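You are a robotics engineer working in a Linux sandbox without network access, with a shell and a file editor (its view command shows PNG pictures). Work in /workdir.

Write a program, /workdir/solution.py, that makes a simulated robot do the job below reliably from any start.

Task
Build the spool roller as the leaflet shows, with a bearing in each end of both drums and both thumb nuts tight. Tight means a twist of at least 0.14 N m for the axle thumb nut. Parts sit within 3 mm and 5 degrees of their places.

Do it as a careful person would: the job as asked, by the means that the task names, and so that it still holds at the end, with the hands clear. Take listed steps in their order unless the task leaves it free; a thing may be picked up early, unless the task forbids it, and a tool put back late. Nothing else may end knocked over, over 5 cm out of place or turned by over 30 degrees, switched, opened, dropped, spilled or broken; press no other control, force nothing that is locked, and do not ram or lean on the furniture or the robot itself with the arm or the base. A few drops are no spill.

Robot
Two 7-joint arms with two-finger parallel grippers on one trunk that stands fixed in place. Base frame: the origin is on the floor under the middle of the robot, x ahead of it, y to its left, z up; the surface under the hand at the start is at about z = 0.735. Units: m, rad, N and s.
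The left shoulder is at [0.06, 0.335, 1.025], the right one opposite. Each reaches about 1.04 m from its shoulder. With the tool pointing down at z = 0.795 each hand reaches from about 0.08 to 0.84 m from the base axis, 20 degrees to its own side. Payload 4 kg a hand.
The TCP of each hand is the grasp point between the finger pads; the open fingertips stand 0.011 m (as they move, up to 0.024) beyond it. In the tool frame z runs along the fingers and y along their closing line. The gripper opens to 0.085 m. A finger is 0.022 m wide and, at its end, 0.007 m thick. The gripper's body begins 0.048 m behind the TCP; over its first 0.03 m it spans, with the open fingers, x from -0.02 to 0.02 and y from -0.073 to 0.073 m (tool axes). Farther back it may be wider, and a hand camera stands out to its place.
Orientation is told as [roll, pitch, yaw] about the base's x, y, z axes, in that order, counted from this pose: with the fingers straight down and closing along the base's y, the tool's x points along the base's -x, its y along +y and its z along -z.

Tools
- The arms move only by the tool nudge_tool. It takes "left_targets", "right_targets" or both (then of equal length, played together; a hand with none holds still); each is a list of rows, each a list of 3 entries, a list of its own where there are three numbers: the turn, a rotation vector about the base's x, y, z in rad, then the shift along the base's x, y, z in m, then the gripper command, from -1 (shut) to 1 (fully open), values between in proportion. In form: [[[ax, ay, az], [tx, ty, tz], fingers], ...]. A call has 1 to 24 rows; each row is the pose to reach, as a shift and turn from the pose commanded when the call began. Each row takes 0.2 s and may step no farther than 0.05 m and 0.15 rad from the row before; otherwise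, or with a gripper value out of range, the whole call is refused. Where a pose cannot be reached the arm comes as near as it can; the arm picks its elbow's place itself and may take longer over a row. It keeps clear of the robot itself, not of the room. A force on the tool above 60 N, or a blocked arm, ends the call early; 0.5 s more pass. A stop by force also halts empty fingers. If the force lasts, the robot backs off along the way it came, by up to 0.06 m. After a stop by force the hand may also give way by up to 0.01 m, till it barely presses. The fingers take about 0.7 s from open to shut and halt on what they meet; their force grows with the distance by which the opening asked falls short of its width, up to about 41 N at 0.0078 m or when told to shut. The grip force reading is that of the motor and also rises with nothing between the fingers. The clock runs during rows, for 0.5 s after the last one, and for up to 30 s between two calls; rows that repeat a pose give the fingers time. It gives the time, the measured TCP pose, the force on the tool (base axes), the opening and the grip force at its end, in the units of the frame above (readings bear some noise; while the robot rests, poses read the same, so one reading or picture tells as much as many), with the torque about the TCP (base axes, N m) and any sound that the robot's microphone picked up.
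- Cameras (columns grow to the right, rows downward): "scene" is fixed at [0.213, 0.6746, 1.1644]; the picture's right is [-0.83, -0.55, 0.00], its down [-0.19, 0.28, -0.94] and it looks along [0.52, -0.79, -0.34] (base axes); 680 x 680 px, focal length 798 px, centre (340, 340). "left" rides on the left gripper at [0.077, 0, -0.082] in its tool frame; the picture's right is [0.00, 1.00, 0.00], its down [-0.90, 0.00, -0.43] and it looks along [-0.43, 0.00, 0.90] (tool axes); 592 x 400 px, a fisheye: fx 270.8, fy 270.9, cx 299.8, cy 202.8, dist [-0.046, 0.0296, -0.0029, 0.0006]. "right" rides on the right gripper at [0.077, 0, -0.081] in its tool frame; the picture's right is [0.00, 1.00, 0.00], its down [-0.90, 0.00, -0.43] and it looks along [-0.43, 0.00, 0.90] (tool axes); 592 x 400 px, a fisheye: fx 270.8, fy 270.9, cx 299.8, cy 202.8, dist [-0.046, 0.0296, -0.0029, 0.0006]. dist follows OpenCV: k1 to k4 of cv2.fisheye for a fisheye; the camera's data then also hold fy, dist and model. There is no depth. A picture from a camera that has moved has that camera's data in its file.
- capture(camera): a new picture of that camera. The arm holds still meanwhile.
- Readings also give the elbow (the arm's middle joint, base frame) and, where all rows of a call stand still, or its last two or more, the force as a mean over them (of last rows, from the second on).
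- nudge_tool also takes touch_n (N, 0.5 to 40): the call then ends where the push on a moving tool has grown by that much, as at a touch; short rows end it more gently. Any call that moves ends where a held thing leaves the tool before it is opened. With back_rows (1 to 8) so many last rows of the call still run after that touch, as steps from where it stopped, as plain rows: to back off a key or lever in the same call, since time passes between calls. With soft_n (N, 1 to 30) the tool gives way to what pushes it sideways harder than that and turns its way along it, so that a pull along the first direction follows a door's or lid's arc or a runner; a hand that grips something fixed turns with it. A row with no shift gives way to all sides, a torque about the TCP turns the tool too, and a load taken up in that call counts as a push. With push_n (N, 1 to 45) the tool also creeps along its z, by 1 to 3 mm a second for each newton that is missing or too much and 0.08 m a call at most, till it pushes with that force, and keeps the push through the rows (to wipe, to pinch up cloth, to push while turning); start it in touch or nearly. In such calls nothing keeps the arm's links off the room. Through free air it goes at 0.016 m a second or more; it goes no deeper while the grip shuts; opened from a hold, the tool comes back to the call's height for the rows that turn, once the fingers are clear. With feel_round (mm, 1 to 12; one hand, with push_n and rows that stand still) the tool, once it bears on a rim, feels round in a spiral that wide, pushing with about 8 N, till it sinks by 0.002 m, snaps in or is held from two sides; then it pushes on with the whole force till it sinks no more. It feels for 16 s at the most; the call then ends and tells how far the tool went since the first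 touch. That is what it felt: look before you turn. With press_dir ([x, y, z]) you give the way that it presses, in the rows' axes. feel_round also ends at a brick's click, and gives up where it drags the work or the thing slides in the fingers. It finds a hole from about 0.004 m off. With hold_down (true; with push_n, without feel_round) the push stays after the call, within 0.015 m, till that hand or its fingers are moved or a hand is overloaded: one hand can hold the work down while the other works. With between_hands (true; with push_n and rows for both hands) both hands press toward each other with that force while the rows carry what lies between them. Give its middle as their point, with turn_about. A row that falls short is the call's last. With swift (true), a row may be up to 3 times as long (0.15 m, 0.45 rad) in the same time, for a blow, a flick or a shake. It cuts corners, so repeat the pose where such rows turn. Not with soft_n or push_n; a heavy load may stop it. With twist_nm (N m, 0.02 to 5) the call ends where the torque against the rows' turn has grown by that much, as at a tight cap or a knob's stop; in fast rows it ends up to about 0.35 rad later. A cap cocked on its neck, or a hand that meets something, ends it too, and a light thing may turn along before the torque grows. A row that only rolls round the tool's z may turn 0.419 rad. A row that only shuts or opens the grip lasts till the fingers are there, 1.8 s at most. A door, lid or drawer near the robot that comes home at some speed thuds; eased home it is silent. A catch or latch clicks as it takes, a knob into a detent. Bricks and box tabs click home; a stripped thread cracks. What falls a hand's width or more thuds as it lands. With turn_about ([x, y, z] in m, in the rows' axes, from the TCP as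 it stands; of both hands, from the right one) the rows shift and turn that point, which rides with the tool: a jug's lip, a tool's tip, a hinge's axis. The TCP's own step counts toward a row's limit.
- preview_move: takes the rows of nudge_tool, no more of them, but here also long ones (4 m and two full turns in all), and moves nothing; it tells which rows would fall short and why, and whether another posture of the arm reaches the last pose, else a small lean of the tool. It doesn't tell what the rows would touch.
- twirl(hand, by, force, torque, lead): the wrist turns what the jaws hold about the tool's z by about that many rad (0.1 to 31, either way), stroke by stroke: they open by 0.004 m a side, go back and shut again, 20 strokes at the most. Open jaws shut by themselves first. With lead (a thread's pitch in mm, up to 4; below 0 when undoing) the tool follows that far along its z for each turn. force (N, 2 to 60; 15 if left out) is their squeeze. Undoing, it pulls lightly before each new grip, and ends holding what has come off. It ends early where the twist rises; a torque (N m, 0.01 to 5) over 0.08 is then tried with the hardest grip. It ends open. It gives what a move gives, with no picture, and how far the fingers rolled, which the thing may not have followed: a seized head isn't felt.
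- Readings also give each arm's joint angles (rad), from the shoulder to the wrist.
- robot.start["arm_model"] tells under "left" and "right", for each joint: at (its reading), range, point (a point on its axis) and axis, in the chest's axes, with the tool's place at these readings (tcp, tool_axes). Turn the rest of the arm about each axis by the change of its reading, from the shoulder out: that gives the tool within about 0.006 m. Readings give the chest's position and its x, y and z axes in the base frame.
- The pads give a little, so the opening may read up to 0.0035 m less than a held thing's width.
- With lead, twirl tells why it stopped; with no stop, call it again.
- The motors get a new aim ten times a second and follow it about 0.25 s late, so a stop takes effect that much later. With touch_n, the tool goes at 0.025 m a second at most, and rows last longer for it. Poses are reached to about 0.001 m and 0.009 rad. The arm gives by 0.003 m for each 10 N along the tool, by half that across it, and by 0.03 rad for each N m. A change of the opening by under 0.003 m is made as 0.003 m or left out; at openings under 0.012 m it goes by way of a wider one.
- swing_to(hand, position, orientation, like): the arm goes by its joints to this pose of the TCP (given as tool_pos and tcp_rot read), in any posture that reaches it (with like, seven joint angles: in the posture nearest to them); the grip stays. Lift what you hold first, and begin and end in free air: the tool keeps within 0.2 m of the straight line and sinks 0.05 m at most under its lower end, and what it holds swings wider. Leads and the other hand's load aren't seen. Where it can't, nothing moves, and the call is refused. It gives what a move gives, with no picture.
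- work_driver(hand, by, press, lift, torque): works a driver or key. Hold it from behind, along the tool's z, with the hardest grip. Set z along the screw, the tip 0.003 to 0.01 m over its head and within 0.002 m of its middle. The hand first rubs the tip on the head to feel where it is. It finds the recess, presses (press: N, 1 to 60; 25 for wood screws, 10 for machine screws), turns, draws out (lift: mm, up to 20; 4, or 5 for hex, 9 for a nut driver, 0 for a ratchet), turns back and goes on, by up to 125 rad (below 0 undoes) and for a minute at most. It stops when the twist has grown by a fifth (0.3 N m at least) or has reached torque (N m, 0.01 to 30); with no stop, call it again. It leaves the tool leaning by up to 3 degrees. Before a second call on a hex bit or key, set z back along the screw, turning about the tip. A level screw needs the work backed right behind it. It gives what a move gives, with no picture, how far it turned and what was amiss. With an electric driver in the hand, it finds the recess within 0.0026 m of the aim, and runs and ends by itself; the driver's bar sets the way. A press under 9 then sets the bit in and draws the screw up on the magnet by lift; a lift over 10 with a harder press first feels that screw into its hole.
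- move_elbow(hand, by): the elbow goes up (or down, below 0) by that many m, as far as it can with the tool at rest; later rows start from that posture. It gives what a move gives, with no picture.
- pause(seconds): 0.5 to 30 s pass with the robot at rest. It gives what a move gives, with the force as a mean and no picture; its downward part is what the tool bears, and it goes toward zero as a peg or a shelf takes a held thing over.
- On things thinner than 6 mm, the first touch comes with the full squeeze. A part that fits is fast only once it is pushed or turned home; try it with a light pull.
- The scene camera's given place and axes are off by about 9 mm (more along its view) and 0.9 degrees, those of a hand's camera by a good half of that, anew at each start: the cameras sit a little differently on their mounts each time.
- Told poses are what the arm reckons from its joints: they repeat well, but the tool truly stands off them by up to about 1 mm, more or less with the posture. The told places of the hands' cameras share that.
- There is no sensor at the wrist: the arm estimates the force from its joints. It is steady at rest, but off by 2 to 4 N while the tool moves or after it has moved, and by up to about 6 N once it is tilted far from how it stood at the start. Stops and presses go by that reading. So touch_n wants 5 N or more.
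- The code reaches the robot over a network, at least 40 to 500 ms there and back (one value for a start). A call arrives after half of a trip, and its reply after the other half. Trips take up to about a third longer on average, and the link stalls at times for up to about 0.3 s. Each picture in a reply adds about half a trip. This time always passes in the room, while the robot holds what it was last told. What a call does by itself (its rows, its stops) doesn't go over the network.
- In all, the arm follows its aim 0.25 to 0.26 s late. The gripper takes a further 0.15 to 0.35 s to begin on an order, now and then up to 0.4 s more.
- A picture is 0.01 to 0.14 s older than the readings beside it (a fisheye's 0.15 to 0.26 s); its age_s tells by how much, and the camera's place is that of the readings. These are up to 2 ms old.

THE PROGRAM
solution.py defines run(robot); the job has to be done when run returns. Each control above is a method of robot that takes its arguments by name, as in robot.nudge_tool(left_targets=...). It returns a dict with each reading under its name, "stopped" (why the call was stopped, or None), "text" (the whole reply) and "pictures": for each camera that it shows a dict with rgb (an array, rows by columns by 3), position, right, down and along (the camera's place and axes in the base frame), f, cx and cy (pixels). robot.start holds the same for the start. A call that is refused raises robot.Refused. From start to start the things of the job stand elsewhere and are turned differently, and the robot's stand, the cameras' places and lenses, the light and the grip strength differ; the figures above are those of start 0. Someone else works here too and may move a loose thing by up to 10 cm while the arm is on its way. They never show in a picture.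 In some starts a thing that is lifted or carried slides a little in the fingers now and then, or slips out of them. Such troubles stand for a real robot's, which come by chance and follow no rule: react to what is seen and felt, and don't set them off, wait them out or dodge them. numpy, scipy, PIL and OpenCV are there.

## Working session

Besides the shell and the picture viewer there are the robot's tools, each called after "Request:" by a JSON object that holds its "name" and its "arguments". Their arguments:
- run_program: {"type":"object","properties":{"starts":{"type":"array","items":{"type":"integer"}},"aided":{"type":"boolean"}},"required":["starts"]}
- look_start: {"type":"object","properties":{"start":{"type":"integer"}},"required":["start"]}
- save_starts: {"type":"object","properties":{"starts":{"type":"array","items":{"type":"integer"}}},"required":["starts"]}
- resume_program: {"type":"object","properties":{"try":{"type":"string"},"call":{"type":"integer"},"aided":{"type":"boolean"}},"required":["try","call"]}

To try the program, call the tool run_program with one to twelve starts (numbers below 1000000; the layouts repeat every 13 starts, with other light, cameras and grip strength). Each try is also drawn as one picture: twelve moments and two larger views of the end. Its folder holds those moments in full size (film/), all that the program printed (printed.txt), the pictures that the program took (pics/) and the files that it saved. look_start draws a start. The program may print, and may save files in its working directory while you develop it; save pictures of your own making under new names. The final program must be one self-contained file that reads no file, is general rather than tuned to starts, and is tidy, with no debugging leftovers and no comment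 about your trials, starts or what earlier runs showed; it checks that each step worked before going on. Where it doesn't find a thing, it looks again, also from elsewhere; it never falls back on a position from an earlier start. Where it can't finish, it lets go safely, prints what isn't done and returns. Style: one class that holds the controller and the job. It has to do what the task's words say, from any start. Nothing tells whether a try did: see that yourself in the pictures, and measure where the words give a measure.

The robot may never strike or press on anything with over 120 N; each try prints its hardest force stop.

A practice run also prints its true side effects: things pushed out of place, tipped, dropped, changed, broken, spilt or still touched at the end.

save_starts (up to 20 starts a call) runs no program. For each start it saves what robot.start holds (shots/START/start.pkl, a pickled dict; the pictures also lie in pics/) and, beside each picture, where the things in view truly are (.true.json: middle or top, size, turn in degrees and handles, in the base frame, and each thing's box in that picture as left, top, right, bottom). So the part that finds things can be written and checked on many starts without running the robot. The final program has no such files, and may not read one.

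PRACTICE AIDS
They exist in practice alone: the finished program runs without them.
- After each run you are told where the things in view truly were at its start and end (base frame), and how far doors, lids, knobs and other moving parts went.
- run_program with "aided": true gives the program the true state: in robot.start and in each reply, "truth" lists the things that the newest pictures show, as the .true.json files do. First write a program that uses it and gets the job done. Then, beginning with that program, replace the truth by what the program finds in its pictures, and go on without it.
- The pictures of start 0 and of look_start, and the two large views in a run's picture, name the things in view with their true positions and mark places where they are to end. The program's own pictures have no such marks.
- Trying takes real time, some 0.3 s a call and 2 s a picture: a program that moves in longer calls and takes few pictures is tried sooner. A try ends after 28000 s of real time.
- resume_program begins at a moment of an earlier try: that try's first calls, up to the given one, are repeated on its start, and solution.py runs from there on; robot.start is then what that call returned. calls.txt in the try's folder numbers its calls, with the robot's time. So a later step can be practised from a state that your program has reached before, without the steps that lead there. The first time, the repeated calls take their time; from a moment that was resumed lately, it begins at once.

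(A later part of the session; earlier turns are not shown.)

View /tmp/m214.png

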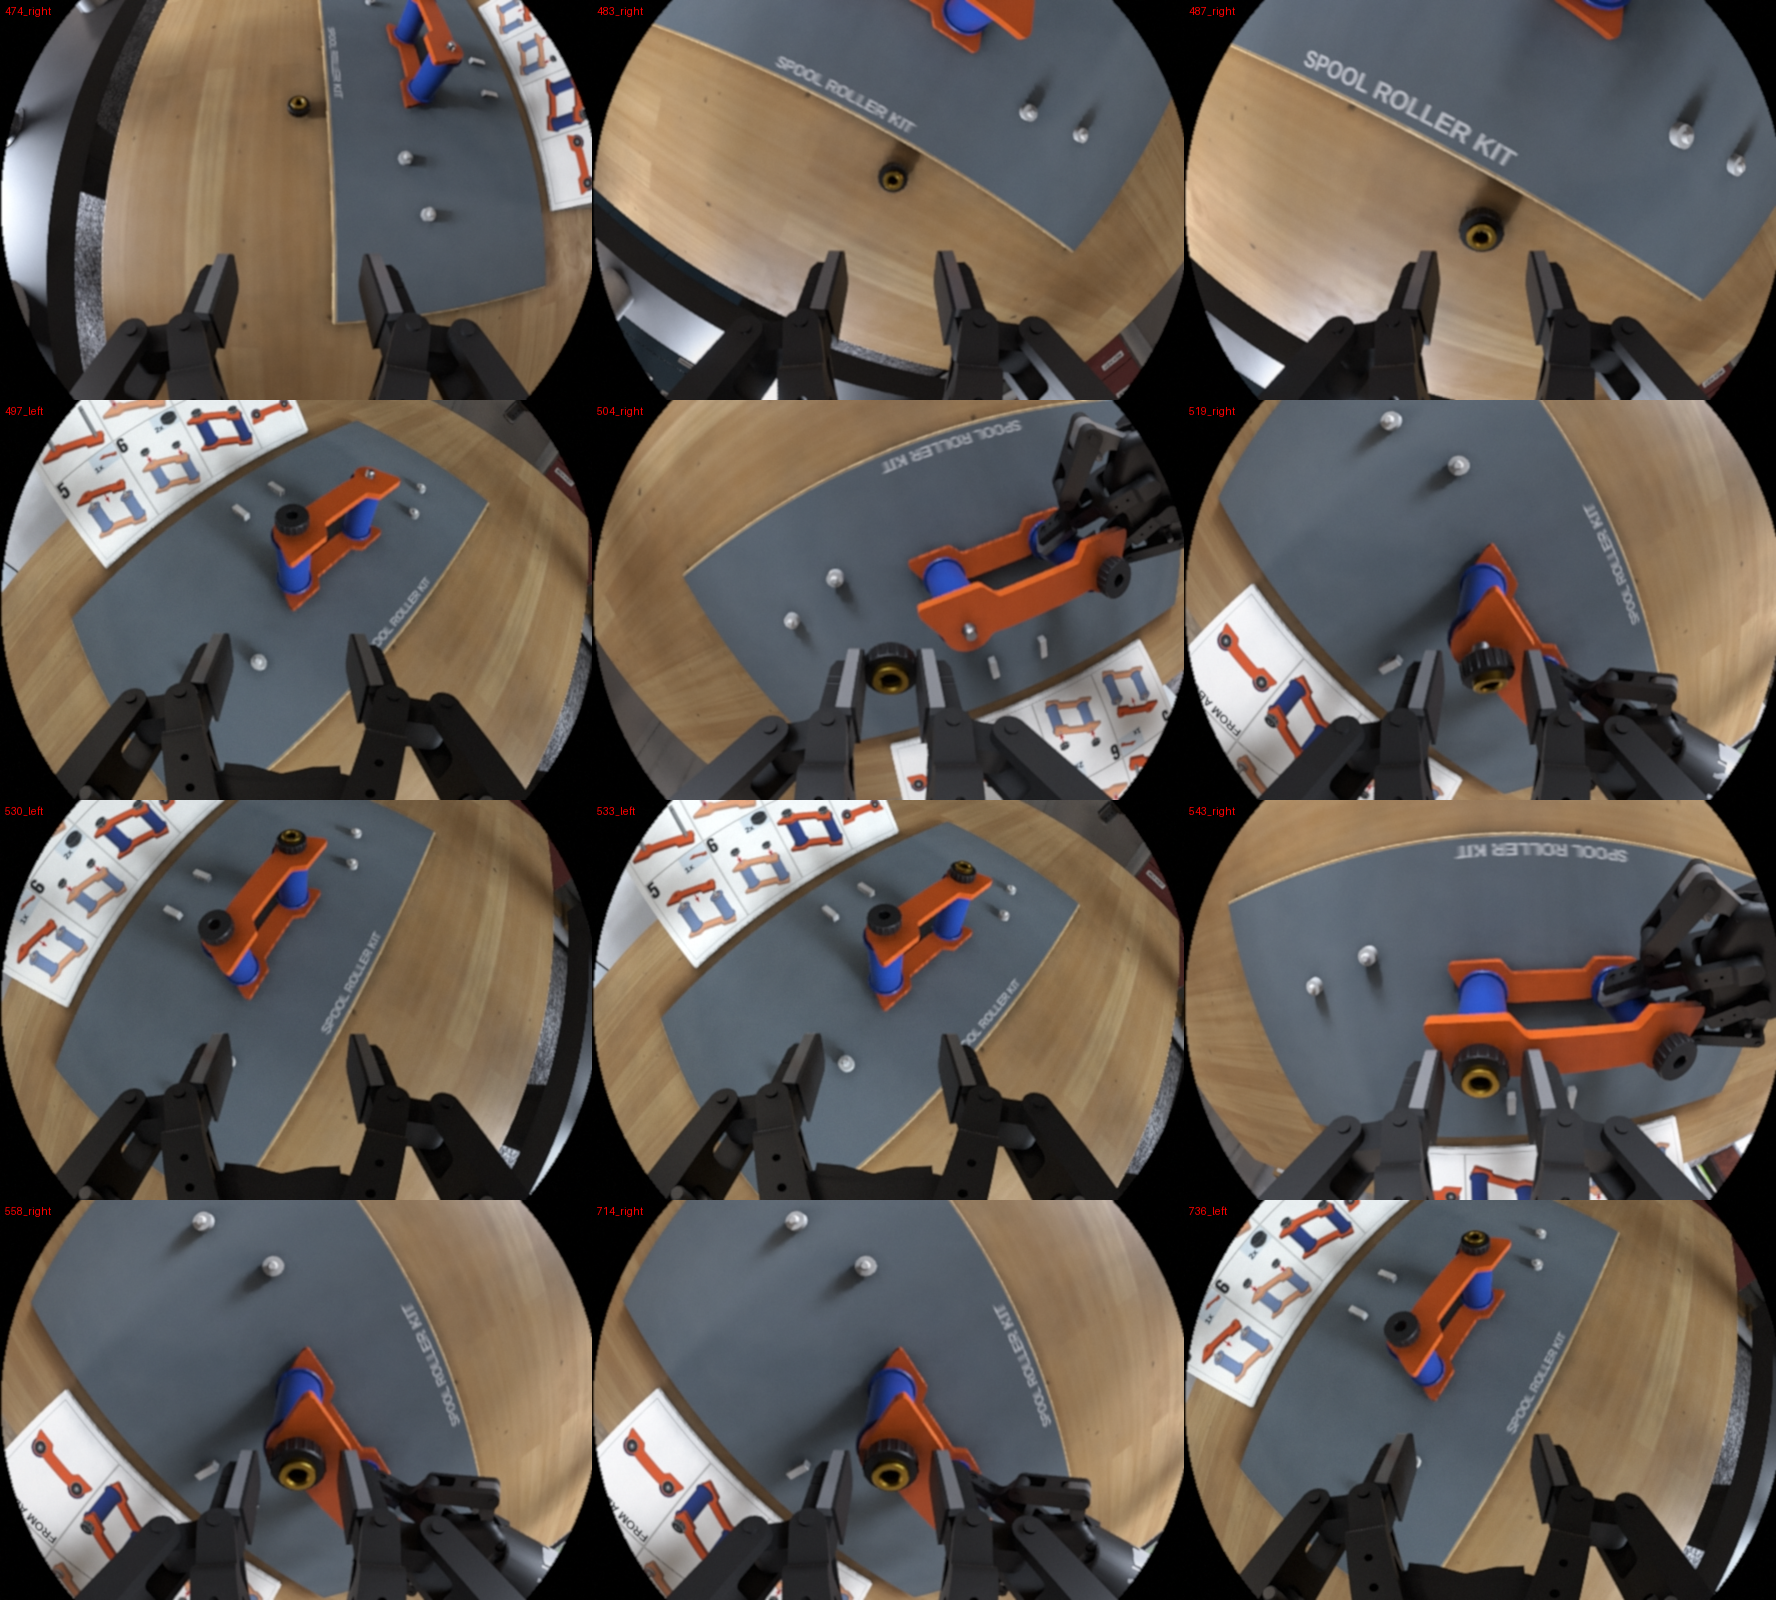

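```bash
cd /workdir; cat src/b_vision.py; cat src/c_finding.py
```

```text
# ---------------------------------------------------------------- pictures

# For each colour: weights of red, green and blue that make it stand out, and the least step of that
# sum, as a share of the brightness, that counts as an edge.  No weights: any change counts.
CUES = {ORANGE: ((1, -1, 0), 0.25), EYE: ((1, -1, 0), 0.25), BLUE: ((-0.5, -0.5, 1), 0.25),
        RED: ((1, -0.5, -0.5), 0.18), BRASS: ((0, 1, -1), 0.2), GREY: ((-1, 0, 1), 0.15),
        HOLE: ((-0.33, -0.33, -0.33), 0.25), BLACK: ((0, 0, 0), 0.12), STEEL: ((0, 0, 0), 0.12),
        PLAIN: ((0, 0, 0), 0.12)}
CUE_TABLE = np.array([np.r_[CUES[colour]] for colour in sorted(CUES)], np.float32)
NOT_ORANGE = np.array([1, -5, 4])


def camera_pose(picture):
    axes = np.column_stack([picture["right"], picture["down"], picture["along"]])
    return frame(picture["position"], Rotation.from_matrix(axes).as_matrix())


def lens_factor(picture, angle):
    return 1 + sum(k * angle ** (2 * n + 2) for n, k in enumerate(picture["dist"]))


def focal_lengths(picture):
    return np.array([picture["f"], picture.get("fy", picture["f"])])


def project(view, points):
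    picture, local = view.picture, (points - view.pose[:3, 3]) @ view.pose[:3, :3]
    if "dist" in picture:
        off_axis = np.hypot(local[..., 0], local[..., 1]) + 1e-12
        angle = np.minimum(np.arctan2(off_axis, local[..., 2]), 1.5)
        scale = angle * lens_factor(picture, angle) / off_axis
    else:
        scale = 1 / np.maximum(local[..., 2], 1e-3)
    return local[..., :2] * scale[..., None] * focal_lengths(picture) + [picture["cx"], picture["cy"]]


def on_level(view, rays, z):
    eye = view.pose[:3, 3]
    return eye + rays * ((z - eye[2]) / np.minimum(rays[:, 2], -0.02))[:, None]


def in_picture(view, pixels, border=6):
    picture = view.picture
    rows, columns = picture["rgb"].shape[:2]
    inside = (np.abs(pixels - [columns / 2, rows / 2]) < [columns / 2 - border, rows / 2 - border]).all(-1)
    if "dist" in picture:
        inside &= np.hypot(pixels[..., 0] - columns / 2, pixels[..., 1] - rows / 2) < columns / 2 - border - 6
    return inside


def sample(view, pixels):
    pixels = pixels.astype(np.float32)
    return cv2.remap(view.picture["rgb"], pixels[..., 0], pixels[..., 1], cv2.INTER_LINEAR).astype(np.float32)


def standout(rgb, colour):
    return rgb @ CUE_TABLE[colour, :3] / (rgb.mean(-1) + 10)


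def near_sight(eye, centre, radius, solids):
    """The solids that may cover, or lie behind, a ball as seen from the eye."""
    way, offsets = unit(centre - eye), solids[:, :3] - eye
    along = offsets @ way
    aside = np.linalg.norm(offsets - along[:, None] * way, axis=1)
    cone = 1.2 * radius * np.maximum(along / np.linalg.norm(centre - eye), 1)
    return solids[aside < np.linalg.norm(solids[:, 3:6], axis=1) + cone]


def seen_edges(view, edges, solids):
    """Those edge points that the view should show, with the direction across the edge."""
    eye = view.pose[:3, 3]
    back = unit(eye - edges[:, :3])
    shown = ((back * edges[:, 9:12]).sum(1) > edges[:, 16]) != ((back * edges[:, 12:15]).sum(1) > 0)
    edges, back = edges[shown], back[shown]
    shown = in_picture(view, project(view, edges[:, :3]))
    edges, back = edges[shown], back[shown]
    across = unit(np.cross(edges[:, 3:6], back))
    across *= np.sign((across * edges[:, 6:9]).sum(1))[:, None]
    if len(edges):
        centre = edges[:, :3].mean(0)
        solids = near_sight(eye, centre, np.linalg.norm(edges[:, :3] - centre, axis=1).max(), solids)
        probes = edges[:, :3] + 0.8 * MM * across + 0.3 * MM * edges[:, 9:12] - eye
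        depths = ray_depths(eye, unit(probes), solids)
        covered = depths < np.linalg.norm(probes, axis=1)[:, None] - 1 * MM
        blended = np.isfinite(depths) & (solids[:, 7] == edges[:, 15:16])
        shown = ~(covered | blended).any(1)
        edges, across = edges[shown], across[shown]
    return edges[:, :3], across, edges[:, 15].astype(int)


def edge_offsets(view, points, across, colours, reach):
    """Searches across each edge point for the edge: its offset in pixels, and whether there is one."""
    pixel = np.linalg.norm(points - view.pose[:3, 3], axis=1) / view.picture["f"]
    steps = np.arange(-reach - 2.5, reach + 2.6, 0.5)
    rgb = sample(view, project(view, points[:, None] + (across * pixel[:, None])[:, None] * steps[:, None]))
    weights, least = CUE_TABLE[colours, :3], CUE_TABLE[colours, 3]
    level, brightness = np.einsum("nkc,nc->nk", rgb, weights), rgb.mean(2) + 10
    by_hue = np.abs(weights.sum(1)) < 0.1
    share = np.where(by_hue[:, None], level / brightness, np.sign(weights.sum(1))[:, None] * np.log(brightness))
    drop = share[:, :-4] - share[:, 4:]
    slope = np.maximum(level[:, :-2] - level[:, 2:], 0)[:, 1:-1]
    free = ~weights.any(1)
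    if free.any():
        logs = np.log(rgb[free] + 10)
        drop[free] = np.sqrt(((logs[:, :-4] - logs[:, 4:]) ** 2).mean(2))
        slope[free] = ((rgb[free][:, :-2] - rgb[free][:, 2:]) ** 2).sum(2)[:, 1:-1]
    steps = steps[2:-2]
    rows = np.arange(len(points))
    best = 3 + (drop * np.exp(-0.5 * (steps / reach) ** 2))[:, 3:-3].argmax(1)
    window = best[:, None] + np.arange(-3, 4)
    mass = slope[rows[:, None], window] ** 2 + 1e-6
    peak = drop[rows, best]
    found = (peak > least) & (peak >= 0.9 * drop[rows[:, None], window].max(1))
    found &= (colours != RED) | (rgb[rows[:, None], window[:, :4]].sum(1) @ NOT_ORANGE > 0)
    glow = 0.25 * np.isin(colours, (ORANGE, EYE)) - 0.3 * (colours == BLUE)
    return (mass * steps[window]).sum(1) / mass.sum(1) - glow, found, pixel


def edge_pulls(view, edges, solids, reach):
    """For the edges found: their points, the pixels that a metre of shift is worth, their offsets.

    Also, by colour, how many edge points the view should show and how many it does show in place.
    """
    points, across, colours = seen_edges(view, edges, solids)
    if len(points) < 6:
        return np.zeros((0, 3)), np.zeros((0, 3)), np.zeros(0), np.zeros((2, len(CUE_TABLE)))
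    offsets, found, pixel = edge_offsets(view, points, across, colours, reach)
    in_place = found / (1 + (offsets / 1.3) ** 4)
    counts = [np.bincount(colours, weights, len(CUE_TABLE)) for weights in (None, in_place)]
    return points[found], (across / pixel[:, None])[found], offsets[found], np.array(counts)


def fit(things, views, obstacles, reaches=(6, 3, 2, 2), mount=None):
    """Moves the things until their outlines lie on the edges in the views, and notes how well they do.

    A thing's leeway says how far it may shift and turn; all views but the last may slip a little.
    Given the leeway of the camera on its mount, this corrects the camera too and returns that.
    """
    slips = [SLIP] * (len(views) - 1) + [SLIP * (1e-3 if mount is None else 1)]
    leeways = [thing.leeway for thing in things] + slips + [SLIP * 1e-3 if mount is None else mount]
    stiffness = block_diag(*[np.linalg.inv(leeway @ leeway.T) for leeway in leeways])
    state = np.zeros((len(leeways), 6))
    starts = [thing.pose for thing in things]
    for reach in reaches:
        solids = np.vstack([obstacles] + [placed(thing.solids, thing.pose) for thing in things])
        counts = np.zeros((len(things), len(views), 2, len(CUE_TABLE)))
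        rows, offsets = [], []
        for v, view in enumerate(views):
            mounted = view.pose @ nudged(np.eye(4), state[-1])
            slipped = SimpleNamespace(picture=view.picture, pose=nudged(mounted, state[len(things) + v]))
            eye, axes, blockers = slipped.pose[:3, 3], slipped.pose[:3, :3], np.vstack([solids, view.hands])
            for n, thing in enumerate(things):
                points, pull, offset, counts[n, v] = edge_pulls(slipped, placed_edges(thing.edges, thing.pose),
                                                                blockers, reach)
                row, lever = np.zeros((len(pull), len(leeways), 6)), np.cross(points - eye, pull)
                row[:, n] = np.c_[pull, np.cross(points - thing.pose[:3, 3], pull)]
                row[:, len(things) + v] = -np.c_[pull, lever]
                row[:, -1] = -np.c_[pull @ axes, lever @ axes]
                rows.append(row.reshape(len(pull), state.size))
                offsets.append(offset)
        rows, offsets = np.vstack(rows), np.concatenate(offsets)
        step = np.zeros(state.size)
        for softness in (reach / 2, reach / 3, reach / 4):
            weighted = rows.T / (1 + ((offsets - rows @ step) / softness) ** 2)
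            step = np.linalg.solve(weighted @ rows + stiffness, weighted @ offsets - stiffness @ state.ravel())
        state += step.reshape(-1, 6)
        for thing, start, twist, count in zip(things, starts, state, counts):
            thing.pose, thing.expected, thing.matched = nudged(start, twist), count[:, 0], count[:, 1]
            thing.match = thing.matched.sum() / (thing.expected.sum() + 5)
    return nudged(np.eye(4), state[-1])


def leeway_of(shift, turns, axes=np.eye(3)):
    """Standard deviations (mm, degrees) along and about the given axes."""
    return np.kron(np.eye(2), axes) @ np.diag(np.r_[np.multiply(shift, MM), np.radians(turns)])


SLIP = leeway_of((0.5, 0.5, 0.5), (0.12, 0.12, 0.12))
RESTING = leeway_of((10, 10, 0.05), (0.02, 0.02, 15))
LEVEL = leeway_of((10, 10, 4), (0.02, 0.02, 15))
FREE = leeway_of((6, 6, 3), (15, 15, 15))
ON_AXLE = leeway_of((0.3, 0.3, 5), (0.2, 0.2, 0.2))
MOUNTING = leeway_of((5, 5, 5), (0.5, 0.5, 0.5))


def new_thing(kind, pose=None, leeway=RESTING):
    """A thing whose pose is None isn't known to be anywhere."""
    return SimpleNamespace(kind=kind, pose=pose, leeway=leeway, match=0.0, **vars(MODELS[kind]))


def copy_of(thing, **changes):
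    return SimpleNamespace(**{**vars(thing), **changes})


# ---------------------------------------------------------------- finding things

def top_grid(cell, reach):
    """Points at the board's height, in rows along x, as far as the arms work."""
    axes = np.arange(0.65 - reach, 0.65 + reach, cell), np.arange(-1.5 * reach, 1.5 * reach, cell), BOARD
    return np.stack(np.meshgrid(*axes, indexing="ij"), -1)[:, :, 0]


def unhidden(view, points, solids):
    eye = view.pose[:3, 3]
    depths = ray_depths(eye, unit(points - eye), solids).min(1, initial=np.inf)
    return in_picture(view, project(view, points)) & (depths > np.linalg.norm(points - eye, axis=1))


def find_board(views):
    """The board's pose, with its y toward the leaflet, from where the table's wood shows round it."""
    cell = 10 * MM
    grid = top_grid(cell, 0.5)
    seen, wood = np.zeros((2,) + grid.shape[:2], np.float32)
    for view in views:
        shown = unhidden(view, grid.reshape(-1, 3), view.hands).reshape(seen.shape)
        rgb = sample(view, project(view, grid))
        seen += shown
        wood += shown & (standout(rgb, GREY) < -0.25) & (standout(rgb, ORANGE) < 0.55)
    bare = np.where(wood > 0, -2, np.minimum(seen, 1)).astype(np.float32)
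    wood /= np.maximum(seen, 1)
    offsets = np.stack(np.meshgrid(*[np.arange(-42, 43) * cell] * 2, indexing="ij"), -1)
    trials = []
    for angle in np.radians(np.arange(0, 180, 2)):
        axes = turn(angle * UP)
        beyond = (np.abs(offsets @ axes[:2, :2]) - [0.3, 0.15]).max(-1)
        inside, band = (beyond < 0).astype(np.float32), (np.abs(beyond - 0.02) < 0.02).astype(np.float32)
        score = sum(cv2.filter2D(field, -1, mask / mask.sum(), borderType=cv2.BORDER_CONSTANT)
                    for field, mask in ((bare, inside), (wood, band)))
        trials.append((score.max(), frame(grid.reshape(-1, 3)[score.argmax()], axes)))
    _, pose = max(trials, key=lambda trial: trial[0])
    local = apply(np.linalg.inv(pose), grid)
    strips = [(np.abs(local[..., 0]) < 0.17) & (np.abs(local[..., 1] - side * 0.24) < 0.06) for side in (1, -1)]
    ahead, behind = (wood[strip & (seen > 0)].sum() / ((seen[strip] > 0).sum() + 20) for strip in strips)
    return new_thing("board", pose if ahead < behind else pose @ frame(rotation=turn(np.pi * UP)))


def floor_under(board, points):
    return np.where((np.abs(apply(np.linalg.inv(board.pose), points)[..., :2]) < [0.3, 0.15]).all(-1), BOARD, TABLE)


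def support_under(board, point, solids):
    return max(float(floor_under(board, point)), point[2] - ray_depths(point, -UP[None], solids).min(initial=1))


def colour_strength(rgb, colour):
    """How strongly a top view shows the colour: from 1 on it counts."""
    red, green, blue = np.moveaxis(rgb / (rgb.mean(2, keepdims=True) + 10), 2, 0)
    if colour == BLACK:
        disc = cv2.getStructuringElement(cv2.MORPH_ELLIPSE, (25, 25))
        return cv2.GaussianBlur(cv2.morphologyEx(np.log(rgb.max(2) + 10), cv2.MORPH_BLACKHAT, disc), (0, 0), 3.5) / 0.28
    return np.clip({ORANGE: (red - green) / 0.5, BLUE: (2 * blue - red - green) / 0.9,
                    RED: np.minimum(red - green, 2 * (red + 4 * blue - 5 * green)) / 0.2}[colour], 0, 2)


def patches(views, colour, board, blockers):
    """The middle and lengthwise heading of each patch of the colour that the views agree on."""
    level, least, most = {ORANGE: (10, 100, 2500), BLUE: (30, 80, 2500), RED: (10, 8, 200), BLACK: (8, 1, 9)}[colour]
    grid = top_grid(2 * MM, 0.4)
    grid[..., 2] = cv2.blur(floor_under(board, grid), (9, 9)) + level * MM
    blockers = np.vstack([blockers, placed(LEAFLET, board.pose)])
    total, seen = np.zeros((2,) + grid.shape[:2])
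    for view in views:
        coarse = grid[1::3, 1::3]
        shown = np.linalg.norm(coarse - view.pose[:3, 3], axis=2) < 0.42
        shown[shown] = unhidden(view, coarse[shown], np.vstack([view.hands, blockers]))
        shown = cv2.erode(cv2.resize(shown.astype(np.float32), grid.shape[1::-1]), np.ones((3, 3)))
        weight = shown / np.linalg.norm(grid - view.pose[:3, 3], axis=2) ** 2
        total += weight * colour_strength(cv2.GaussianBlur(sample(view, project(view, grid)), (0, 0), 0.6), colour)
        seen += weight
    strength = total / (seen + 1)
    if colour == BLACK:
        strength *= strength >= cv2.dilate(strength, np.ones((9, 9)))
    mask = cv2.morphologyEx(np.uint8(strength > 0.8), cv2.MORPH_CLOSE, np.ones((5, 5)))
    count, labels = cv2.connectedComponents(mask)
    for label in range(1, count):
        points, weights = grid[labels == label], np.maximum(strength[labels == label], 0) ** 3
        if least <= len(points) <= most:
            middle = weights @ points / weights.sum()
            yield middle, heading(np.linalg.eigh((points - middle).T @ (points - middle))[1][:, -1])


def lumps(views, colour, centre, solids):
    """The middle and long axis of the largest lumps of the colour in the space above the centre, besides the solids."""
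    across = np.arange(-0.12, 0.12, 3 * MM)
    grid = centre + np.stack(np.meshgrid(across, across, np.arange(-9, 112, 3) * MM), -1).transpose(2, 0, 1, 3)
    coloured = np.array([[colour_strength(sample(view, project(view, level)), colour) > 0.7 for level in grid]
                         for view in views])
    kept = coloured.sum(0) > 1
    points, votes, alike = grid[kept], 0, solids[np.isin(solids[:, 7], (colour, PLAIN))]
    for view, shows in zip(views, coloured[:, kept]):
        eye = view.pose[:3, 3]
        explained = np.isfinite(ray_depths(eye, unit(points - eye), alike)).any(1)
        votes += unhidden(view, points, np.vstack([solids, view.hands])) * np.where(shows, ~explained, -len(views))
    kept[kept] = (votes > 1) & (distances(points, solids).min(1, initial=1) > 2 * MM)
    labels = ndimage.label(ndimage.binary_dilation(kept, iterations=3))[0][kept]
    for label in np.argsort(-np.bincount(labels))[:min(3, labels.max(initial=0))]:
        points = grid[kept][labels == label]
        middle = points.mean(0)
        yield middle, np.linalg.eigh((points - middle).T @ (points - middle))[1][:, -1]


def resting_ways(part, length):
    """How a part may lie: its rotation, the height of its middle above the floor, and its leeway."""
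    flat = (part.height + part.stand) / 2
    if part.colour == ORANGE:
        return [(leaning(length + flip, 0), flat, LEVEL) for flip in (0, 180)]
    if part.kind == "drum":
        return [(np.eye(3), flat, LEVEL), (leaning(length, 90), part.radius, LEVEL)]
    level = [(leaning(0, tilt), flat, LEVEL) for tilt in ((0, 180) if part.kind == "nut" else (0,))]
    return level + [(leaning(azimuth, tilt), part.radius, FREE)
                    for azimuth, tilt in product(range(0, 360, 30), (30, 55, 92))]


def resting_guesses(part, point, length, view, board, obstacles):
    """Poses, with their leeways, in which the part would rest and show at the point in the view."""
    sight, guesses = unit(point - view.pose[:3, 3])[None], []
    floors = {round(support_under(board, point + 5 * MM * UP + offset, obstacles), 3)
              for offset in [0, *circle(15 * MM + part.height / 2, 8)[0]]}
    for (rotation, height, leeway), floor in product(resting_ways(part, length), floors):
        offsets = np.outer((-20, 20), rotation[:, 0]) if part.colour == ORANGE else circle(7, 5 * (leeway is LEVEL))[0]
        guesses += [(frame(on_level(view, sight, floor + height)[0] + offset * MM, rotation), leeway)
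                    for offset in [0, *offsets]]
    return guesses


def odd_guesses(part, middle, axis):
    """Poses, with their leeways, in which the part would fill a lump."""
    ways = [(rotation, leeway) for rotation, _, leeway in resting_ways(part, heading(axis))]
    along = leaning(heading(axis), np.degrees(np.arccos(axis[2])))
    if part.colour == ORANGE:
        ways += [(along @ leaning(roll, -90) @ leaning(flip, 0), FREE)
                 for roll, flip in product(range(-90, 91, 30), (0, 180))]
    if part.kind == "drum":
        ways.append((along, FREE))
    shifts = (-20, 0, 20) if part.colour in (ORANGE, BLUE) else (0,)
    return [(frame(middle + shift * MM * axis, rotation), leeway)
            for (rotation, leeway), shift in product(ways, shifts)]


def evidence(thing):
    return thing.matched.sum() - 0.5 * thing.expected.sum()


def all_solids(things):
    return np.vstack([NO_SOLIDS] + [placed(thing.solids, thing.pose) for thing in things if thing.pose is not None])


def clearance(thing, solids):
    balls = as_balls(placed(thing.solids, thing.pose))
    return (distances(balls[:, :3], solids) - balls[:, 3:]).min()


def is_level(pose):
    return abs(pose[2, 2]) > np.cos(np.radians(14))


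def best_views(point, views, obstacles):
    def remoteness(view):
        shown = unhidden(view, point + MM * circle(14, 8)[0], np.vstack([view.hands, obstacles])).mean()
        return np.linalg.norm(point - view.pose[:3, 3]) + 1 - shown

    return sorted(views, key=remoteness)[:4]


def identify(part, guesses, views, obstacles, at_first=1):
    """The part, lying in the way that explains the views best; the guesses are sifted in the first of them."""
    def merit(trial):
        needlessly_free = trial.leeway is FREE and is_level(trial.pose)
        return evidence(trial) - 0.2 * trial.expected.sum() * needlessly_free

    pixel = np.linalg.norm(guesses[0][0][:3, 3] - views[0].pose[:3, 3]) / views[0].picture["f"]
    reach = max(4, round((12 if part.colour == ORANGE else 6) * MM / pixel))
    trials = [copy_of(part, pose=pose, leeway=leeway) for pose, leeway in guesses]
    for trial in trials:
        fit([trial], views[:at_first], obstacles, (reach, reach // 2, 3, 2))
    trials = sorted(trials, key=evidence)
    trials = [trial for leeway in (LEVEL, FREE) for trial in [t for t in trials if t.leeway is leeway][-4:]]
    for trial in trials:
        fit([trial], views[::-1], obstacles, (6, 3, 2, 2))
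    return max(trials, key=merit)


def rest_gap(thing, board, obstacles):
    """How far the thing lies under the nearest height at which it can rest."""
    rest = support_under(board, thing.pose[:3, 3], obstacles) - thing.pose[2, 3]
    rest += thing.height / 2 if is_level(thing.pose) else thing.radius
    return min(rest, rest + thing.stand, key=abs)


def settle(thing, board, obstacles, tolerance=20 * MM):
    """Puts a level thing at the nearest height at which it can rest; far from any, it leans, with one side lower."""
    if thing.leeway is LEVEL:
        gap = rest_gap(thing, board, obstacles)
        thing.pose, thing.leeway = shifted(thing.pose, (gap if abs(gap) < tolerance else -2 * MM) * UP), RESTING


def convincing(thing, obstacles):
    """The views show enough of the thing, also of any axles and what is on them, and it isn't inside another."""
    expected, matched = (counts[:, [STEEL, RED, BLUE]].sum() for counts in (thing.expected, thing.matched))
    return (thing.match > 0.5 and evidence(thing) > 5 and (expected < 15 or matched > 0.3 * expected)
            and distances(thing.pose[None, :3, 3], obstacles).min(initial=1) > 2 * MM)


def seen_twice(thing):
    return (thing.matched.sum(1) > 8).sum() > 1


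def find_things(part, views, board, known):
    """Things like the part that the views show, besides those known; the clearest first."""
    found = []
    for point, length in patches(views, part.colour, board, all_solids(known)):
        obstacles = all_solids(known + found)
        if distances(point[None], obstacles).min(initial=1) > 6 * MM:
            best = best_views(point, views, obstacles)
            thing = identify(part, resting_guesses(part, point, length, best[0], board, obstacles), best, obstacles)
            if convincing(thing, obstacles):
                found.append(thing)
    return sorted(found, key=evidence, reverse=True)


def camera_correction(views, board):
    """How the camera truly sits on its mount, from views of the same parts from several sides."""
    for seed in views:
        things = []
        for kind in ("axle cheek", "loose cheek", "drum", "bearing"):
            things += [thing for thing in find_things(new_thing(kind), [seed], board, things) if thing.leeway is LEVEL]
        if not any(thing.colour == ORANGE for thing in things):
            continue
        ordered = sorted(views, key=lambda view: np.linalg.norm(twist_between(seed.pose, view.pose)[3:]))
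        correction = np.eye(4)
        for count in range(2, len(views) + 3):
            if count > len(views):
                for thing in things:
                    settle(thing, board, NO_SOLIDS)
            corrected = [copy_of(view, pose=view.pose @ correction) for view in ordered[:count]]
            reaches = (14, 8, 4, 2) if count <= len(views) else (3, 2)
            correction = correction @ fit(things, corrected, NO_SOLIDS, reaches, MOUNTING)
        if max(thing.match for thing in things if thing.colour == ORANGE) > 0.7:
            return correction
    return None
```

```bash
cd /workdir; cat src/a_geometry.py; cat src/z_dev.py; cat build.sh
```

```text
"""Builds the spool roller: two bearings, two drums, two more bearings, the loose cheek, two thumb nuts.

Parts are found by colour and measured by fitting their outlines to the pictures.  Every move is
checked against solid models of the hands and of the things on the table.
"""
from functools import lru_cache
from itertools import groupby, product
from types import SimpleNamespace

import cv2
import numpy as np
from scipy import ndimage
from scipy.linalg import block_diag
from scipy.spatial.transform import Rotation

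cv2.setNumThreads(1)

MM = 0.001
UP = np.array([0.0, 0.0, 1.0])
FINGERS_DOWN = np.diag([-1.0, 1.0, -1.0])
TABLE = 0.735
BOARD = TABLE + 11 * MM
HANDS = ("left", "right")
OTHER = {"left": "right", "right": "left"}
SIDE = {"left": 1.0, "right": -1.0}


# ---------------------------------------------------------------- poses (4 x 4 matrices)

def unit(v):
    return v / (np.linalg.norm(v, axis=-1, keepdims=True) + 1e-12)


def turn(vector):
    return Rotation.from_rotvec(vector).as_matrix()


def turn_vector(matrix):
    return Rotation.from_matrix(matrix).as_rotvec()


def frame(position=(0, 0, 0), rotation=np.eye(3)):
    pose = np.eye(4)
    pose[:3, :3], pose[:3, 3] = rotation, position
    return pose


def apply(pose, points):
    return np.asarray(points) @ pose[:3, :3].T + pose[:3, 3]


def shifted(pose, shift):
    return frame(pose[:3, 3] + shift, pose[:3, :3])


def nudged(pose, twist):
    """The pose shifted and turned about its own origin, both in base axes."""
    return frame(pose[:3, 3] + twist[:3], turn(twist[3:]) @ pose[:3, :3])


def twist_between(start, end):
    return np.r_[end[:3, 3] - start[:3, 3], turn_vector(end[:3, :3] @ start[:3, :3].T)]


def near(start, end, distance, angle=0.1):
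    twist = twist_between(start, end)
    return np.linalg.norm(twist[:3]) < distance and np.linalg.norm(twist[3:]) < angle


def heading(vector):
    return np.degrees(np.arctan2(vector[1], vector[0]))


def wrapped(degrees):
    return (degrees + 180.0) % 360.0 - 180.0


def leaning(azimuth, tilt):
    """The rotation whose z leans by tilt from straight up toward azimuth (degrees)."""
    return turn(np.radians(azimuth) * UP) @ turn([0, np.radians(tilt), 0])


def pointing(azimuth, tilt):
    """Tool axes with the fingers tilted from straight down toward azimuth, the camera ahead."""
    return leaning(azimuth, -tilt) @ np.diag([1.0, -1.0, -1.0])


def tilt_of(pose):
    return np.degrees(np.arccos(np.clip(pose[2, 2], -1, 1)))


# ---------------------------------------------------------------- solids
# One row a solid: centre, half sizes, round or not, colour, axes.

PLAIN, ORANGE, BLUE, RED, BRASS, BLACK, STEEL, GREY, HOLE, EYE = range(10)
NO_SOLIDS = np.zeros((0, 17))


def block(centre, half, colour=PLAIN, rotation=np.eye(3)):
    return np.r_[np.array(centre) * MM, np.array(half) * MM, 0, colour, rotation.ravel()][None]


def rod(radius, low, high, colour=PLAIN, x=0.0):
    solid = block((x, 0, (low + high) / 2), (radius, radius, (high - low) / 2), colour)
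    solid[0, 6] = 1
    return solid


def placed(solids, pose):
    solids = solids.copy()
    solids[:, :3] = apply(pose, solids[:, :3])
    solids[:, 8:] = (pose[:3, :3] @ solids[:, 8:].reshape(-1, 3, 3)).reshape(-1, 9)
    return solids


def in_solid_axes(vectors, solids):
    axes = solids[:, 8:].reshape(-1, 3, 3).transpose(1, 0, 2).reshape(3, -1)
    return (vectors @ axes).reshape(len(vectors), len(solids), 3)


def local_points(points, solids):
    return in_solid_axes(points, solids) - np.einsum("mi,mij->mj", solids[:, :3], solids[:, 8:].reshape(-1, 3, 3))


def distances(points, solids):
    """Signed distance of each point from each solid."""
    local = local_points(points, solids)
    beyond = np.abs(local) - solids[:, 3:6]
    rods = solids[:, 6] > 0
    beyond[:, rods, 0] = np.hypot(local[:, rods, 0], local[:, rods, 1]) - solids[rods, 3]
    beyond[:, rods, 1] = -1
    return np.linalg.norm(np.maximum(beyond, 0), axis=2) + np.minimum(beyond.max(2), 0)


def ray_depths(origin, rays, solids):
    """How far each ray runs to each solid; infinite where it misses."""
    start, way = local_points(origin[None], solids), in_solid_axes(rays, solids) + 1e-12
    middle, spread = -start / way, solids[:, 3:6] / np.abs(way)
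    rods = solids[:, 6] > 0
    s, w = start[:, rods, :2], way[:, rods, :2]
    square = (w * w).sum(2)
    nearest = -(s * w).sum(2) / square
    inside = nearest ** 2 - ((s * s).sum(2) - solids[rods, 3] ** 2) / square
    middle[:, rods, 0], spread[:, rods, 0] = nearest, np.sign(inside) * np.sqrt(np.abs(inside))
    enter, leave = (middle - spread).max(2), (middle + spread).min(2)
    return np.where((enter < leave) & (enter > 0), enter, np.inf)


def as_balls(solids):
    """Balls (centre, radius) that fill the solids."""
    balls = []
    for solid in solids:
        half = solid[3:6]
        radius = max(half.min(), half.max() / 12)
        room = np.maximum(half - radius, 0)
        steps = [np.linspace(-r, r, int(np.ceil(1.8 * r / radius)) + 1) for r in room]
        centres = np.array(list(product(*steps)))
        if solid[6]:
            centres[:, :2] *= np.minimum(1, room[0] / (np.hypot(*centres[:, :2].T) + 1e-9))[:, None]
        balls.append(np.c_[centres @ solid[8:].reshape(3, 3).T + solid[:3], np.full(len(centres), radius)])
    return np.vstack(balls)


def fingertip(opening):
    """How far the fingertips stand beyond the TCP."""
    return np.interp(opening, [0.025, 0.045, 0.06, 0.085], [0.024, 0.022, 0.019, 0.011])


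def hand_solids(opening):
    """Fingers, gripper, camera and last arm link, in the tool frame."""
    gap, tip = opening / MM / 2, fingertip(opening) / MM
    solids = [block((0, 0, -66), (20, max(60, gap + 31), 18)), rod(42, -150, -72), rod(47, -360, -140),
              block((84, 0, -97), (17, 17, 17)), block((55, 0, -112), (25, 12, 12)),
              block((-45, 0, -115), (12, 20, 22)), block((55, 0, -165), (25, 45, 20))]
    for side in (-1, 1):
        solids += [block((0, side * (gap + 3.75), tip - 19), (11, 3.75, 19)),
                   block((0, side * (gap + 9), tip - 30), (11, 6, 11)),
                   block((0, side * (gap + 16), tip - 53), (19, 17, 15))]
    return np.vstack(solids)


# ---------------------------------------------------------------- outlines
# One row a point of an edge: place, tangent, outward direction, the normals of the two faces that
# meet there, colour, and how squarely the first face has to be seen.

def edge_rows(points, tangents, outward, first, second, colour, squareness=0.0):
    columns = [np.broadcast_to(c, points.shape) for c in (points * MM, tangents, outward, first, second)]
    return np.c_[np.hstack(columns), np.full(len(points), colour), np.full(len(points), squareness)]


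def circle(radius, count, x=0.0):
    angle = np.linspace(0, 2 * np.pi, 2 * count + 1)[1::2]
    normals = np.c_[np.cos(angle), np.sin(angle), 0 * angle]
    return radius * normals + [x, 0, 0], normals


def polygon(corners, step):
    """Points and outward normals along a counterclockwise line."""
    points, normals = [], []
    for a, b in zip(corners, corners[1:]):
        way = np.r_[np.subtract(b, a), 0]
        count = max(1, round(np.linalg.norm(way) / step))
        points += [np.r_[a, 0] + way * (k + 0.5) / count for k in range(count)]
        normals += [np.cross(unit(way), UP)] * count
    return np.array(points), np.array(normals)


def rims(line, low, high, colour):
    """The lower and upper edge of a wall that stands on the line."""
    points, normals = line
    return np.vstack([edge_rows(points + z * UP, np.cross(UP, normals), normals + cap, cap, normals, colour)
                      for z, cap in ((low, -UP), (high, UP))])


def flanks(radius, low, high, count, colour, x=0.0):
    """Lines along a cylinder, of which a camera sees the two at its sides."""
    points, normals = circle(radius, 36, x)
    half = turn(UP * np.pi / 36)
    return np.vstack([edge_rows(points + z * UP, UP, normals, normals @ half, normals @ half.T, colour)
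                      for z in np.linspace(low, high, count + 2)[1:-1]])


def marking(line, z, facing, colour, inward=False, squareness=0.3):
    """The border of a patch of colour on a flat face."""
    points, normals = line
    return edge_rows(points + z * UP, np.cross(UP, normals), -normals if inward else normals, facing * UP,
                     0 * UP, colour, squareness)


def placed_edges(edges, pose):
    edges = edges.copy()
    edges[:, :15] = (edges[:, :15].reshape(-1, 3) @ pose[:3, :3].T).reshape(-1, 15)
    edges[:, :3] += pose[:3, 3]
    return edges


# ---------------------------------------------------------------- the kit (mm, about each part's middle)

AXLE_X = 50.0
AXLE_TIP = 92.5


def model(solids, edges, colour, radius, height, stand=0.0):
    """Stand is the height of the peg or supports on which the kit holds the part."""
    return SimpleNamespace(solids=np.vstack(solids), edges=np.vstack(edges), colour=colour, radius=radius * MM,
                           height=height * MM, stand=stand * MM)


def cheek_model(with_axles):
    lobe = [(AXLE_X + 15 * np.cos(a), 15 * np.sin(a)) for a in np.radians(np.linspace(15, 142, 13))]
    half = [(0, -13), (28, -13), (36, -23), (72.6, -23), (72.9, -18.5), (66, -2)] + lobe + [(36, 8.7), (0, 9.3)]
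    corners = half + [(-x, y) for x, y in half[-2::-1]]
    solids, edges = [block((0, -2, 0), (50, 10.5, 3.5), ORANGE)], [rims(polygon(corners, 3), -3.5, 3.5, ORANGE)]
    for x in (-AXLE_X, AXLE_X):
        solids += [rod(14.6, -3.5, 3.5, ORANGE, x), block((1.02 * x, -11, 0), (14.5, 11.5, 3.5), ORANGE),
                   block((1.3 * x, -19, 0), (6, 3.5, 3.5), ORANGE)]
        if with_axles:
            solids.append(rod(4, 3.5, AXLE_TIP, STEEL, x))
            edges.append(flanks(4, 20, 88, 10, STEEL, x))
        else:
            points, normals = circle(4.3, 20, x)
            edges.append(rims((points, -normals), -3.5, 3.5, EYE))
    return model(solids, edges, ORANGE, 20, 7, 0 if with_axles else 9)


def bearing_model():
    edges = [marking(circle(radius, 28), 3.5 * end, end, RED, inward)
             for end in (-1, 1) for radius, inward in ((9.3, False), (6.1, True))]
    return model([rod(11, -3.5, 3.5)], edges, RED, 11, 7, 7)


def drum_model():
    solids = [rod(15, -37, 37, BLUE), rod(18, -37, -34, BLUE), rod(18, 34, 37, BLUE)]
    edges = [rims(circle(18, 40), -37, -34, BLUE), rims(circle(18, 40), 34, 37, BLUE), flanks(15, -34, 34, 14, BLUE)]
    return model(solids, edges, BLUE, 18, 74)


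def nut_model():
    edges = [rims(circle(12.2, 32), -2.5, 7, BLACK), flanks(12.2, -2.5, 7, 3, BLACK),
             marking(circle(4, 16), 7, 1, HOLE), marking(circle(4, 10), -7, -1, HOLE, squareness=0.6),
             rims(circle(7.5, 24), -7, -2.5, BRASS), flanks(7.5, -7, -2.5, 2, BRASS)]
    return model([rod(12.2, -2.5, 7, BLACK), rod(7.5, -7, -2.5, BRASS)], edges, BLACK, 12.2, 14)


def board_model():
    line = polygon([(-300, -150), (300, -150), (300, 150), (-300, 150), (-300, -150)], 15)
    return model([block((0, 0, -5.5), (300, 150, 5.5))], [marking(line, 0, 1, GREY, squareness=0.1)], GREY, 0, 11)


MODELS = {"axle cheek": cheek_model(True), "loose cheek": cheek_model(False), "drum": drum_model(),
          "bearing": bearing_model(), "nut": nut_model(), "board": board_model()}
STANDS = {"bearing": np.vstack([rod(4, -3.5, 0.5), rod(8, -10.5, -3.5)]),
          "loose cheek": np.vstack([block((x, -2, -8), (5, 14, 4.5)) for x in (-27, 27)])}
LEAFLET = block((0, 240, 115), (225, 25, 150), PLAIN, turn([np.radians(-25), 0, 0]))
TABLE_TOP = block((700, 0, TABLE / MM - 50), (900, 1200, 50))

# The leaflet's steps: the part, its places along the axle cheek, and the height of its middle above the cheek's.
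STEPS = (("lower bearing", "bearing", (-AXLE_X, AXLE_X), 7.0),
         ("drum", "drum", (-AXLE_X, AXLE_X), 41.5),
         ("upper bearing", "bearing", (-AXLE_X, AXLE_X), 76.0),
         ("loose cheek", "loose cheek", (0.0,), 83.0),
         ("thumb nut", "nut", (-AXLE_X, AXLE_X), 94.0))


# ==== DEV ONLY ====
import pickle, sys, time, traceback, os
np.set_printoptions(suppress=True, precision=4, linewidth=220)
_LOG = open("dev.log", "w", buffering=1)
_SHOTS = []
_print = print
def _log(*a): _print(*a, file=_LOG)
def print(*a): _print(*a); _log("PRINT", *a)
def _ptxt(hand, T):
    az = azimuth_of(hand, T); d = turn(np.radians(az) * UP)[:, 0]
    return "%s az %.0f tilt %.0f" % (np.round(T[:3, 3], 4), az, np.degrees(np.arctan2(T[:3, 2] @ d, -T[2, 2])))
class Dev(RollerBuilder):
    truth = None
    drop_due = False
    def follow(self, hand, poses, turning=0.14, **stops):
        goal = poses[-1] if poses else self.aim[hand]
        if self.drop_due and self.held[hand] is not None and sys._getframe(1).f_code.co_name == "go" and self.rng.uniform() < CHANCE and (not NEAR or sys._getframe(3).f_code.co_name == "sight"):
            self.drop_due -= 1; share = self.rng.choice([0, self.rng.uniform(), self.rng.uniform(), 1]); n = int(round(share * len(poses)))
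            if NEAR:
                seat = next(s for s in self.seats if not s.done); P = (poses[-1] @ np.linalg.inv(self.held[hand].grip))[:3, 3]
                off = apply(self.base.pose, seat.place) - P + self.rng.uniform(-NEAR, NEAR, 3); off[2] = 0
                poses = poses + [shifted(poses[-1], off)]; goal = poses[-1]; n = len(poses)
            if poses[:n]: RollerBuilder.follow(self, hand, poses[:n])
            _log("    INJECTED DROP at", _ptxt(hand, self.aim[hand]), "share %.2f" % share)
            self.opening[hand] = self.width(hand) + 0.009
            RollerBuilder.follow(self, hand, (poses[n:] + [goal] * 5)[:5], 0.14)
            self.opening[hand] = 0
            poses = [self.aim[hand]] * 4
        try:
            return RollerBuilder.follow(self, hand, poses, turning, **stops)
        finally:
            r = self.reading; e = twist_between(goal, self.tool(hand))
            _log("  %6.1f %-9s %s %s err %s %.3f w %.1f f %.0f F %s Tz %.2f %s %s" % (r["time"], sys._getframe(1 + (sys._getframe(1).f_code.co_name == "feel")).f_code.co_name[:9], hand[0], _ptxt(hand, self.tool(hand)), np.round(e[:3] * 1e3, 1), np.linalg.norm(e[3:]), self.width(hand) * 1e3, r[hand + "_finger_force"], r[hand + "_force"], r[hand + "_torque"][2],
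                 (r["stopped"] or "")[:110], {k: v for k, v in r.items() if not k.startswith(("left", "right", "chest")) and k not in ("text", "time", "stopped", "truth", "pictures", "arm_model")} or ""))
    def look(self, hand):
        self.note(self.robot.pause(seconds=0.5))
        r = self.robot.capture(camera=hand); self.truth = r.get("truth")
        v = self.view_of(r["pictures"][hand], self.tool(hand) @ self.mount[hand])
        _SHOTS.append(dict(view=v, hand=hand, truth=self.truth, things=[copy_of(t) for t in self.things()], board=self.board.pose, tool=self.tool(hand), mount=self.mount[hand]))
        _log("  look #%d %s (%s) elbow %s q %s" % (len(_SHOTS) - 1, hand, sys._getframe(1).f_code.co_name, self.reading[hand + "_elbow"], self.reading[hand + "_joint angles"]))
        return v
    def vs_truth(self, thing):
        names = {"bearing": "drum bearing", "drum": "roller drum", "nut": "axle thumb nut"}
        c = [t for t in self.truth or [] if t["name"] == names.get(thing.kind, thing.kind)]
        if not c or thing.pose is None: return ""
        p = apply(thing.pose, (0, -0.004 * (thing.colour == ORANGE), 0.0445 * (thing.kind == "axle cheek")))
        t = min(c, key=lambda t: np.linalg.norm(p - t["centre"]))
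        return "TRUE err %s tilt %s yaw %s" % (np.round((p - t["centre"]) * 1e3, 1), t["tilt"], t["yaw"])
    def show(self, tag, thing, before=None):
        if thing.pose is None: return _log("    ", tag, thing.kind, None)
        d = "" if before is None else "moved %s %s" % (np.round(twist_between(before, thing.pose)[:3] * 1e3, 1), np.round(np.degrees(twist_between(before, thing.pose)[3:]), 1))
        _log("    %s %s match %.2f at %s lean %.1f yaw %.1f %s %s" % (tag, thing.kind, thing.match, np.round(thing.pose[:3, 3], 4), tilt_of(thing.pose), heading(thing.pose[:3, 0]), d, self.vs_truth(thing)))
    def refit(self, thing, view, reaches, **changes):
        t = RollerBuilder.refit(self, thing, view, reaches, **changes); self.trials.append(t); return t
    trials = []
    def measure(self, thing, view):
        before = thing.pose; _SHOTS[-1]["things"] = [copy_of(t) for t in self.things()]
        try: RollerBuilder.measure(self, thing, view); _SHOTS[-1]["things"] = [copy_of(t) for t in self.things()]
        finally: self.show("measure" if thing.pose is not None else "MISSED", self.trials[-1], before)
    def measure_held(self, hand, view):
        part = self.held[hand]; before = part.pose
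        try: RollerBuilder.measure_held(self, hand, view); _SHOTS[-1]["things"] = [copy_of(t) for t in self.things()]
        finally:
            for t in self.trials[-2:]: self.show("held" if t.pose is part.pose else " (no)", t, before)
    def adopt(self, thing, found):
        RollerBuilder.adopt(self, thing, found); thing.match = found.match; self.show("adopt", thing)
    def search_axle(self, seat, part):
        pose = RollerBuilder.search_axle(self, seat, part)
        n = len(np.arange(0, (AXLE_TIP + 12) * MM - seat.place[2], 4 * MM))
        self.show("roller", self.trials[-n - 1])
        self.show("seat %s" % (None if pose is None else self.is_home(seat, pose)), max(self.trials[-n:], key=evidence), self.base.pose @ frame(seat.place))
        _SHOTS[-1]["things"] = [copy_of(t) for t in self.things()]
        return pose
    def plan_move(self, parts, goals, tilts, hands=HANDS, rough_hold=None):
        t = time.process_time(); m = RollerBuilder.plan_move(self, parts, goals, tilts, hands, rough_hold)
        _log("    plan %.1fs to lean %.0f%s" % (time.process_time() - t, tilt_of(goals[0]), " ROUGH" * bool(rough_hold)), m and ("%s %s cost %.2f %s point %s" % (m.part.kind, m.hand, m.cost, _ptxt(m.hand, m.pick), np.round(apply(np.linalg.inv(m.grip), np.multiply(m.hold[0], MM)) * 1e3, 1))))
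        return m
    def plan_stroke(self, seat):
        s = RollerBuilder.plan_stroke(self, seat); _log("    stroke", s.hand, s.tilt, round(s.azimuths[0]), round(s.azimuths[-1])); return s
    def twists(self, hand, unloaded):
        t = RollerBuilder.twists(self, hand, unloaded); _log("    twists %.2f %.2f" % t); return t
    def shove(self, part, hands):
        _log("    DRAG", part.kind, np.round(part.pose[:3, 3], 4)); return RollerBuilder.shove(self, part, hands)
    def plan_sliding(self, part, hands):
        s = RollerBuilder.plan_sliding(self, part, hands); _log("    SLIDE plan", s); return s
    def press_home(self, seat):
        _log("    PRESS plan"); RollerBuilder.press_home(self, seat)
    def swing(self, hand, pose, posture):
        ok = RollerBuilder.swing(self, hand, pose, posture); _log("    SWING", ok, posture.round(2), self.reading[hand + "_joint angles"], self.held[hand] is not None); return ok
    def unwind(self, hand):
        _log("    UNWIND", hand, self.reading[hand + "_joint angles"])
        RollerBuilder.unwind(self, hand); _log("    UNWOUND", _ptxt(hand, self.tool(hand)), self.reading[hand + "_joint angles"], self.reading["stopped"])
    def complete(self, seat):
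        if seat.done: return
        _log("==", seat.name)
        if not RESUME:
            self.note(self.robot.pause(seconds=0.5))
            pickle.dump({k: v for k, v in vars(self).items() if k not in ("robot", "rng")}, open("state_%s.pkl" % seat.name.replace(" ", "_"), "wb"))
            _log("STATE", seat.name, self.reading["time"])
        if not hasattr(self, "rng"): self.rng = np.random.default_rng(SEED + int(self.cameras["scene"]["rgb"].sum()) % 100000)
        self.drop_due = DROPS.count(seat.kind)
        if seat.name == STOP_AT: raise RuntimeError("dev stop")
        if not seat.done: RollerBuilder.complete(self, seat)
    def survey(self):
        if not RESUME: RollerBuilder.survey(self)
STOP_AT = None
def HOOK(b): pass
DROPS, SEED, RESUME, CHANCE, NEAR = (), 0, None, 0.55, 0
def run(robot):
    if RESUME:
        b = Dev.__new__(Dev); b.__dict__.update(pickle.load(open(RESUME, "rb"))); b.robot = robot; b.failed = []
        b.arm_model = pickle.load(open("/workdir/shots/0/start.pkl", "rb"))["arm_model"]
        HOOK(b)
        _log("RESUMED", b.reading["time"], robot.start["time"])
    else: b = Dev(robot)
    try: b.build()
    except Exception:
        _log(traceback.format_exc()); _print(traceback.format_exc()[-700:])
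    finally:
        _log("END", b.reading["time"], "cpu", time.process_time())
        for s in _SHOTS: s["view"].picture = {k: v for k, v in s["view"].picture.items()}
        pickle.dump(_SHOTS, open("shots.pkl", "wb"))
#!/bin/bash
cd /workdir; cat src/[a-y]_*.py > core.py; cat core.py src/z_dev.py > solution.py
[ -n "$1" ] && echo "$1" >> solution.py
python -c "import ast;ast.parse(open('solution.py').read())"
```

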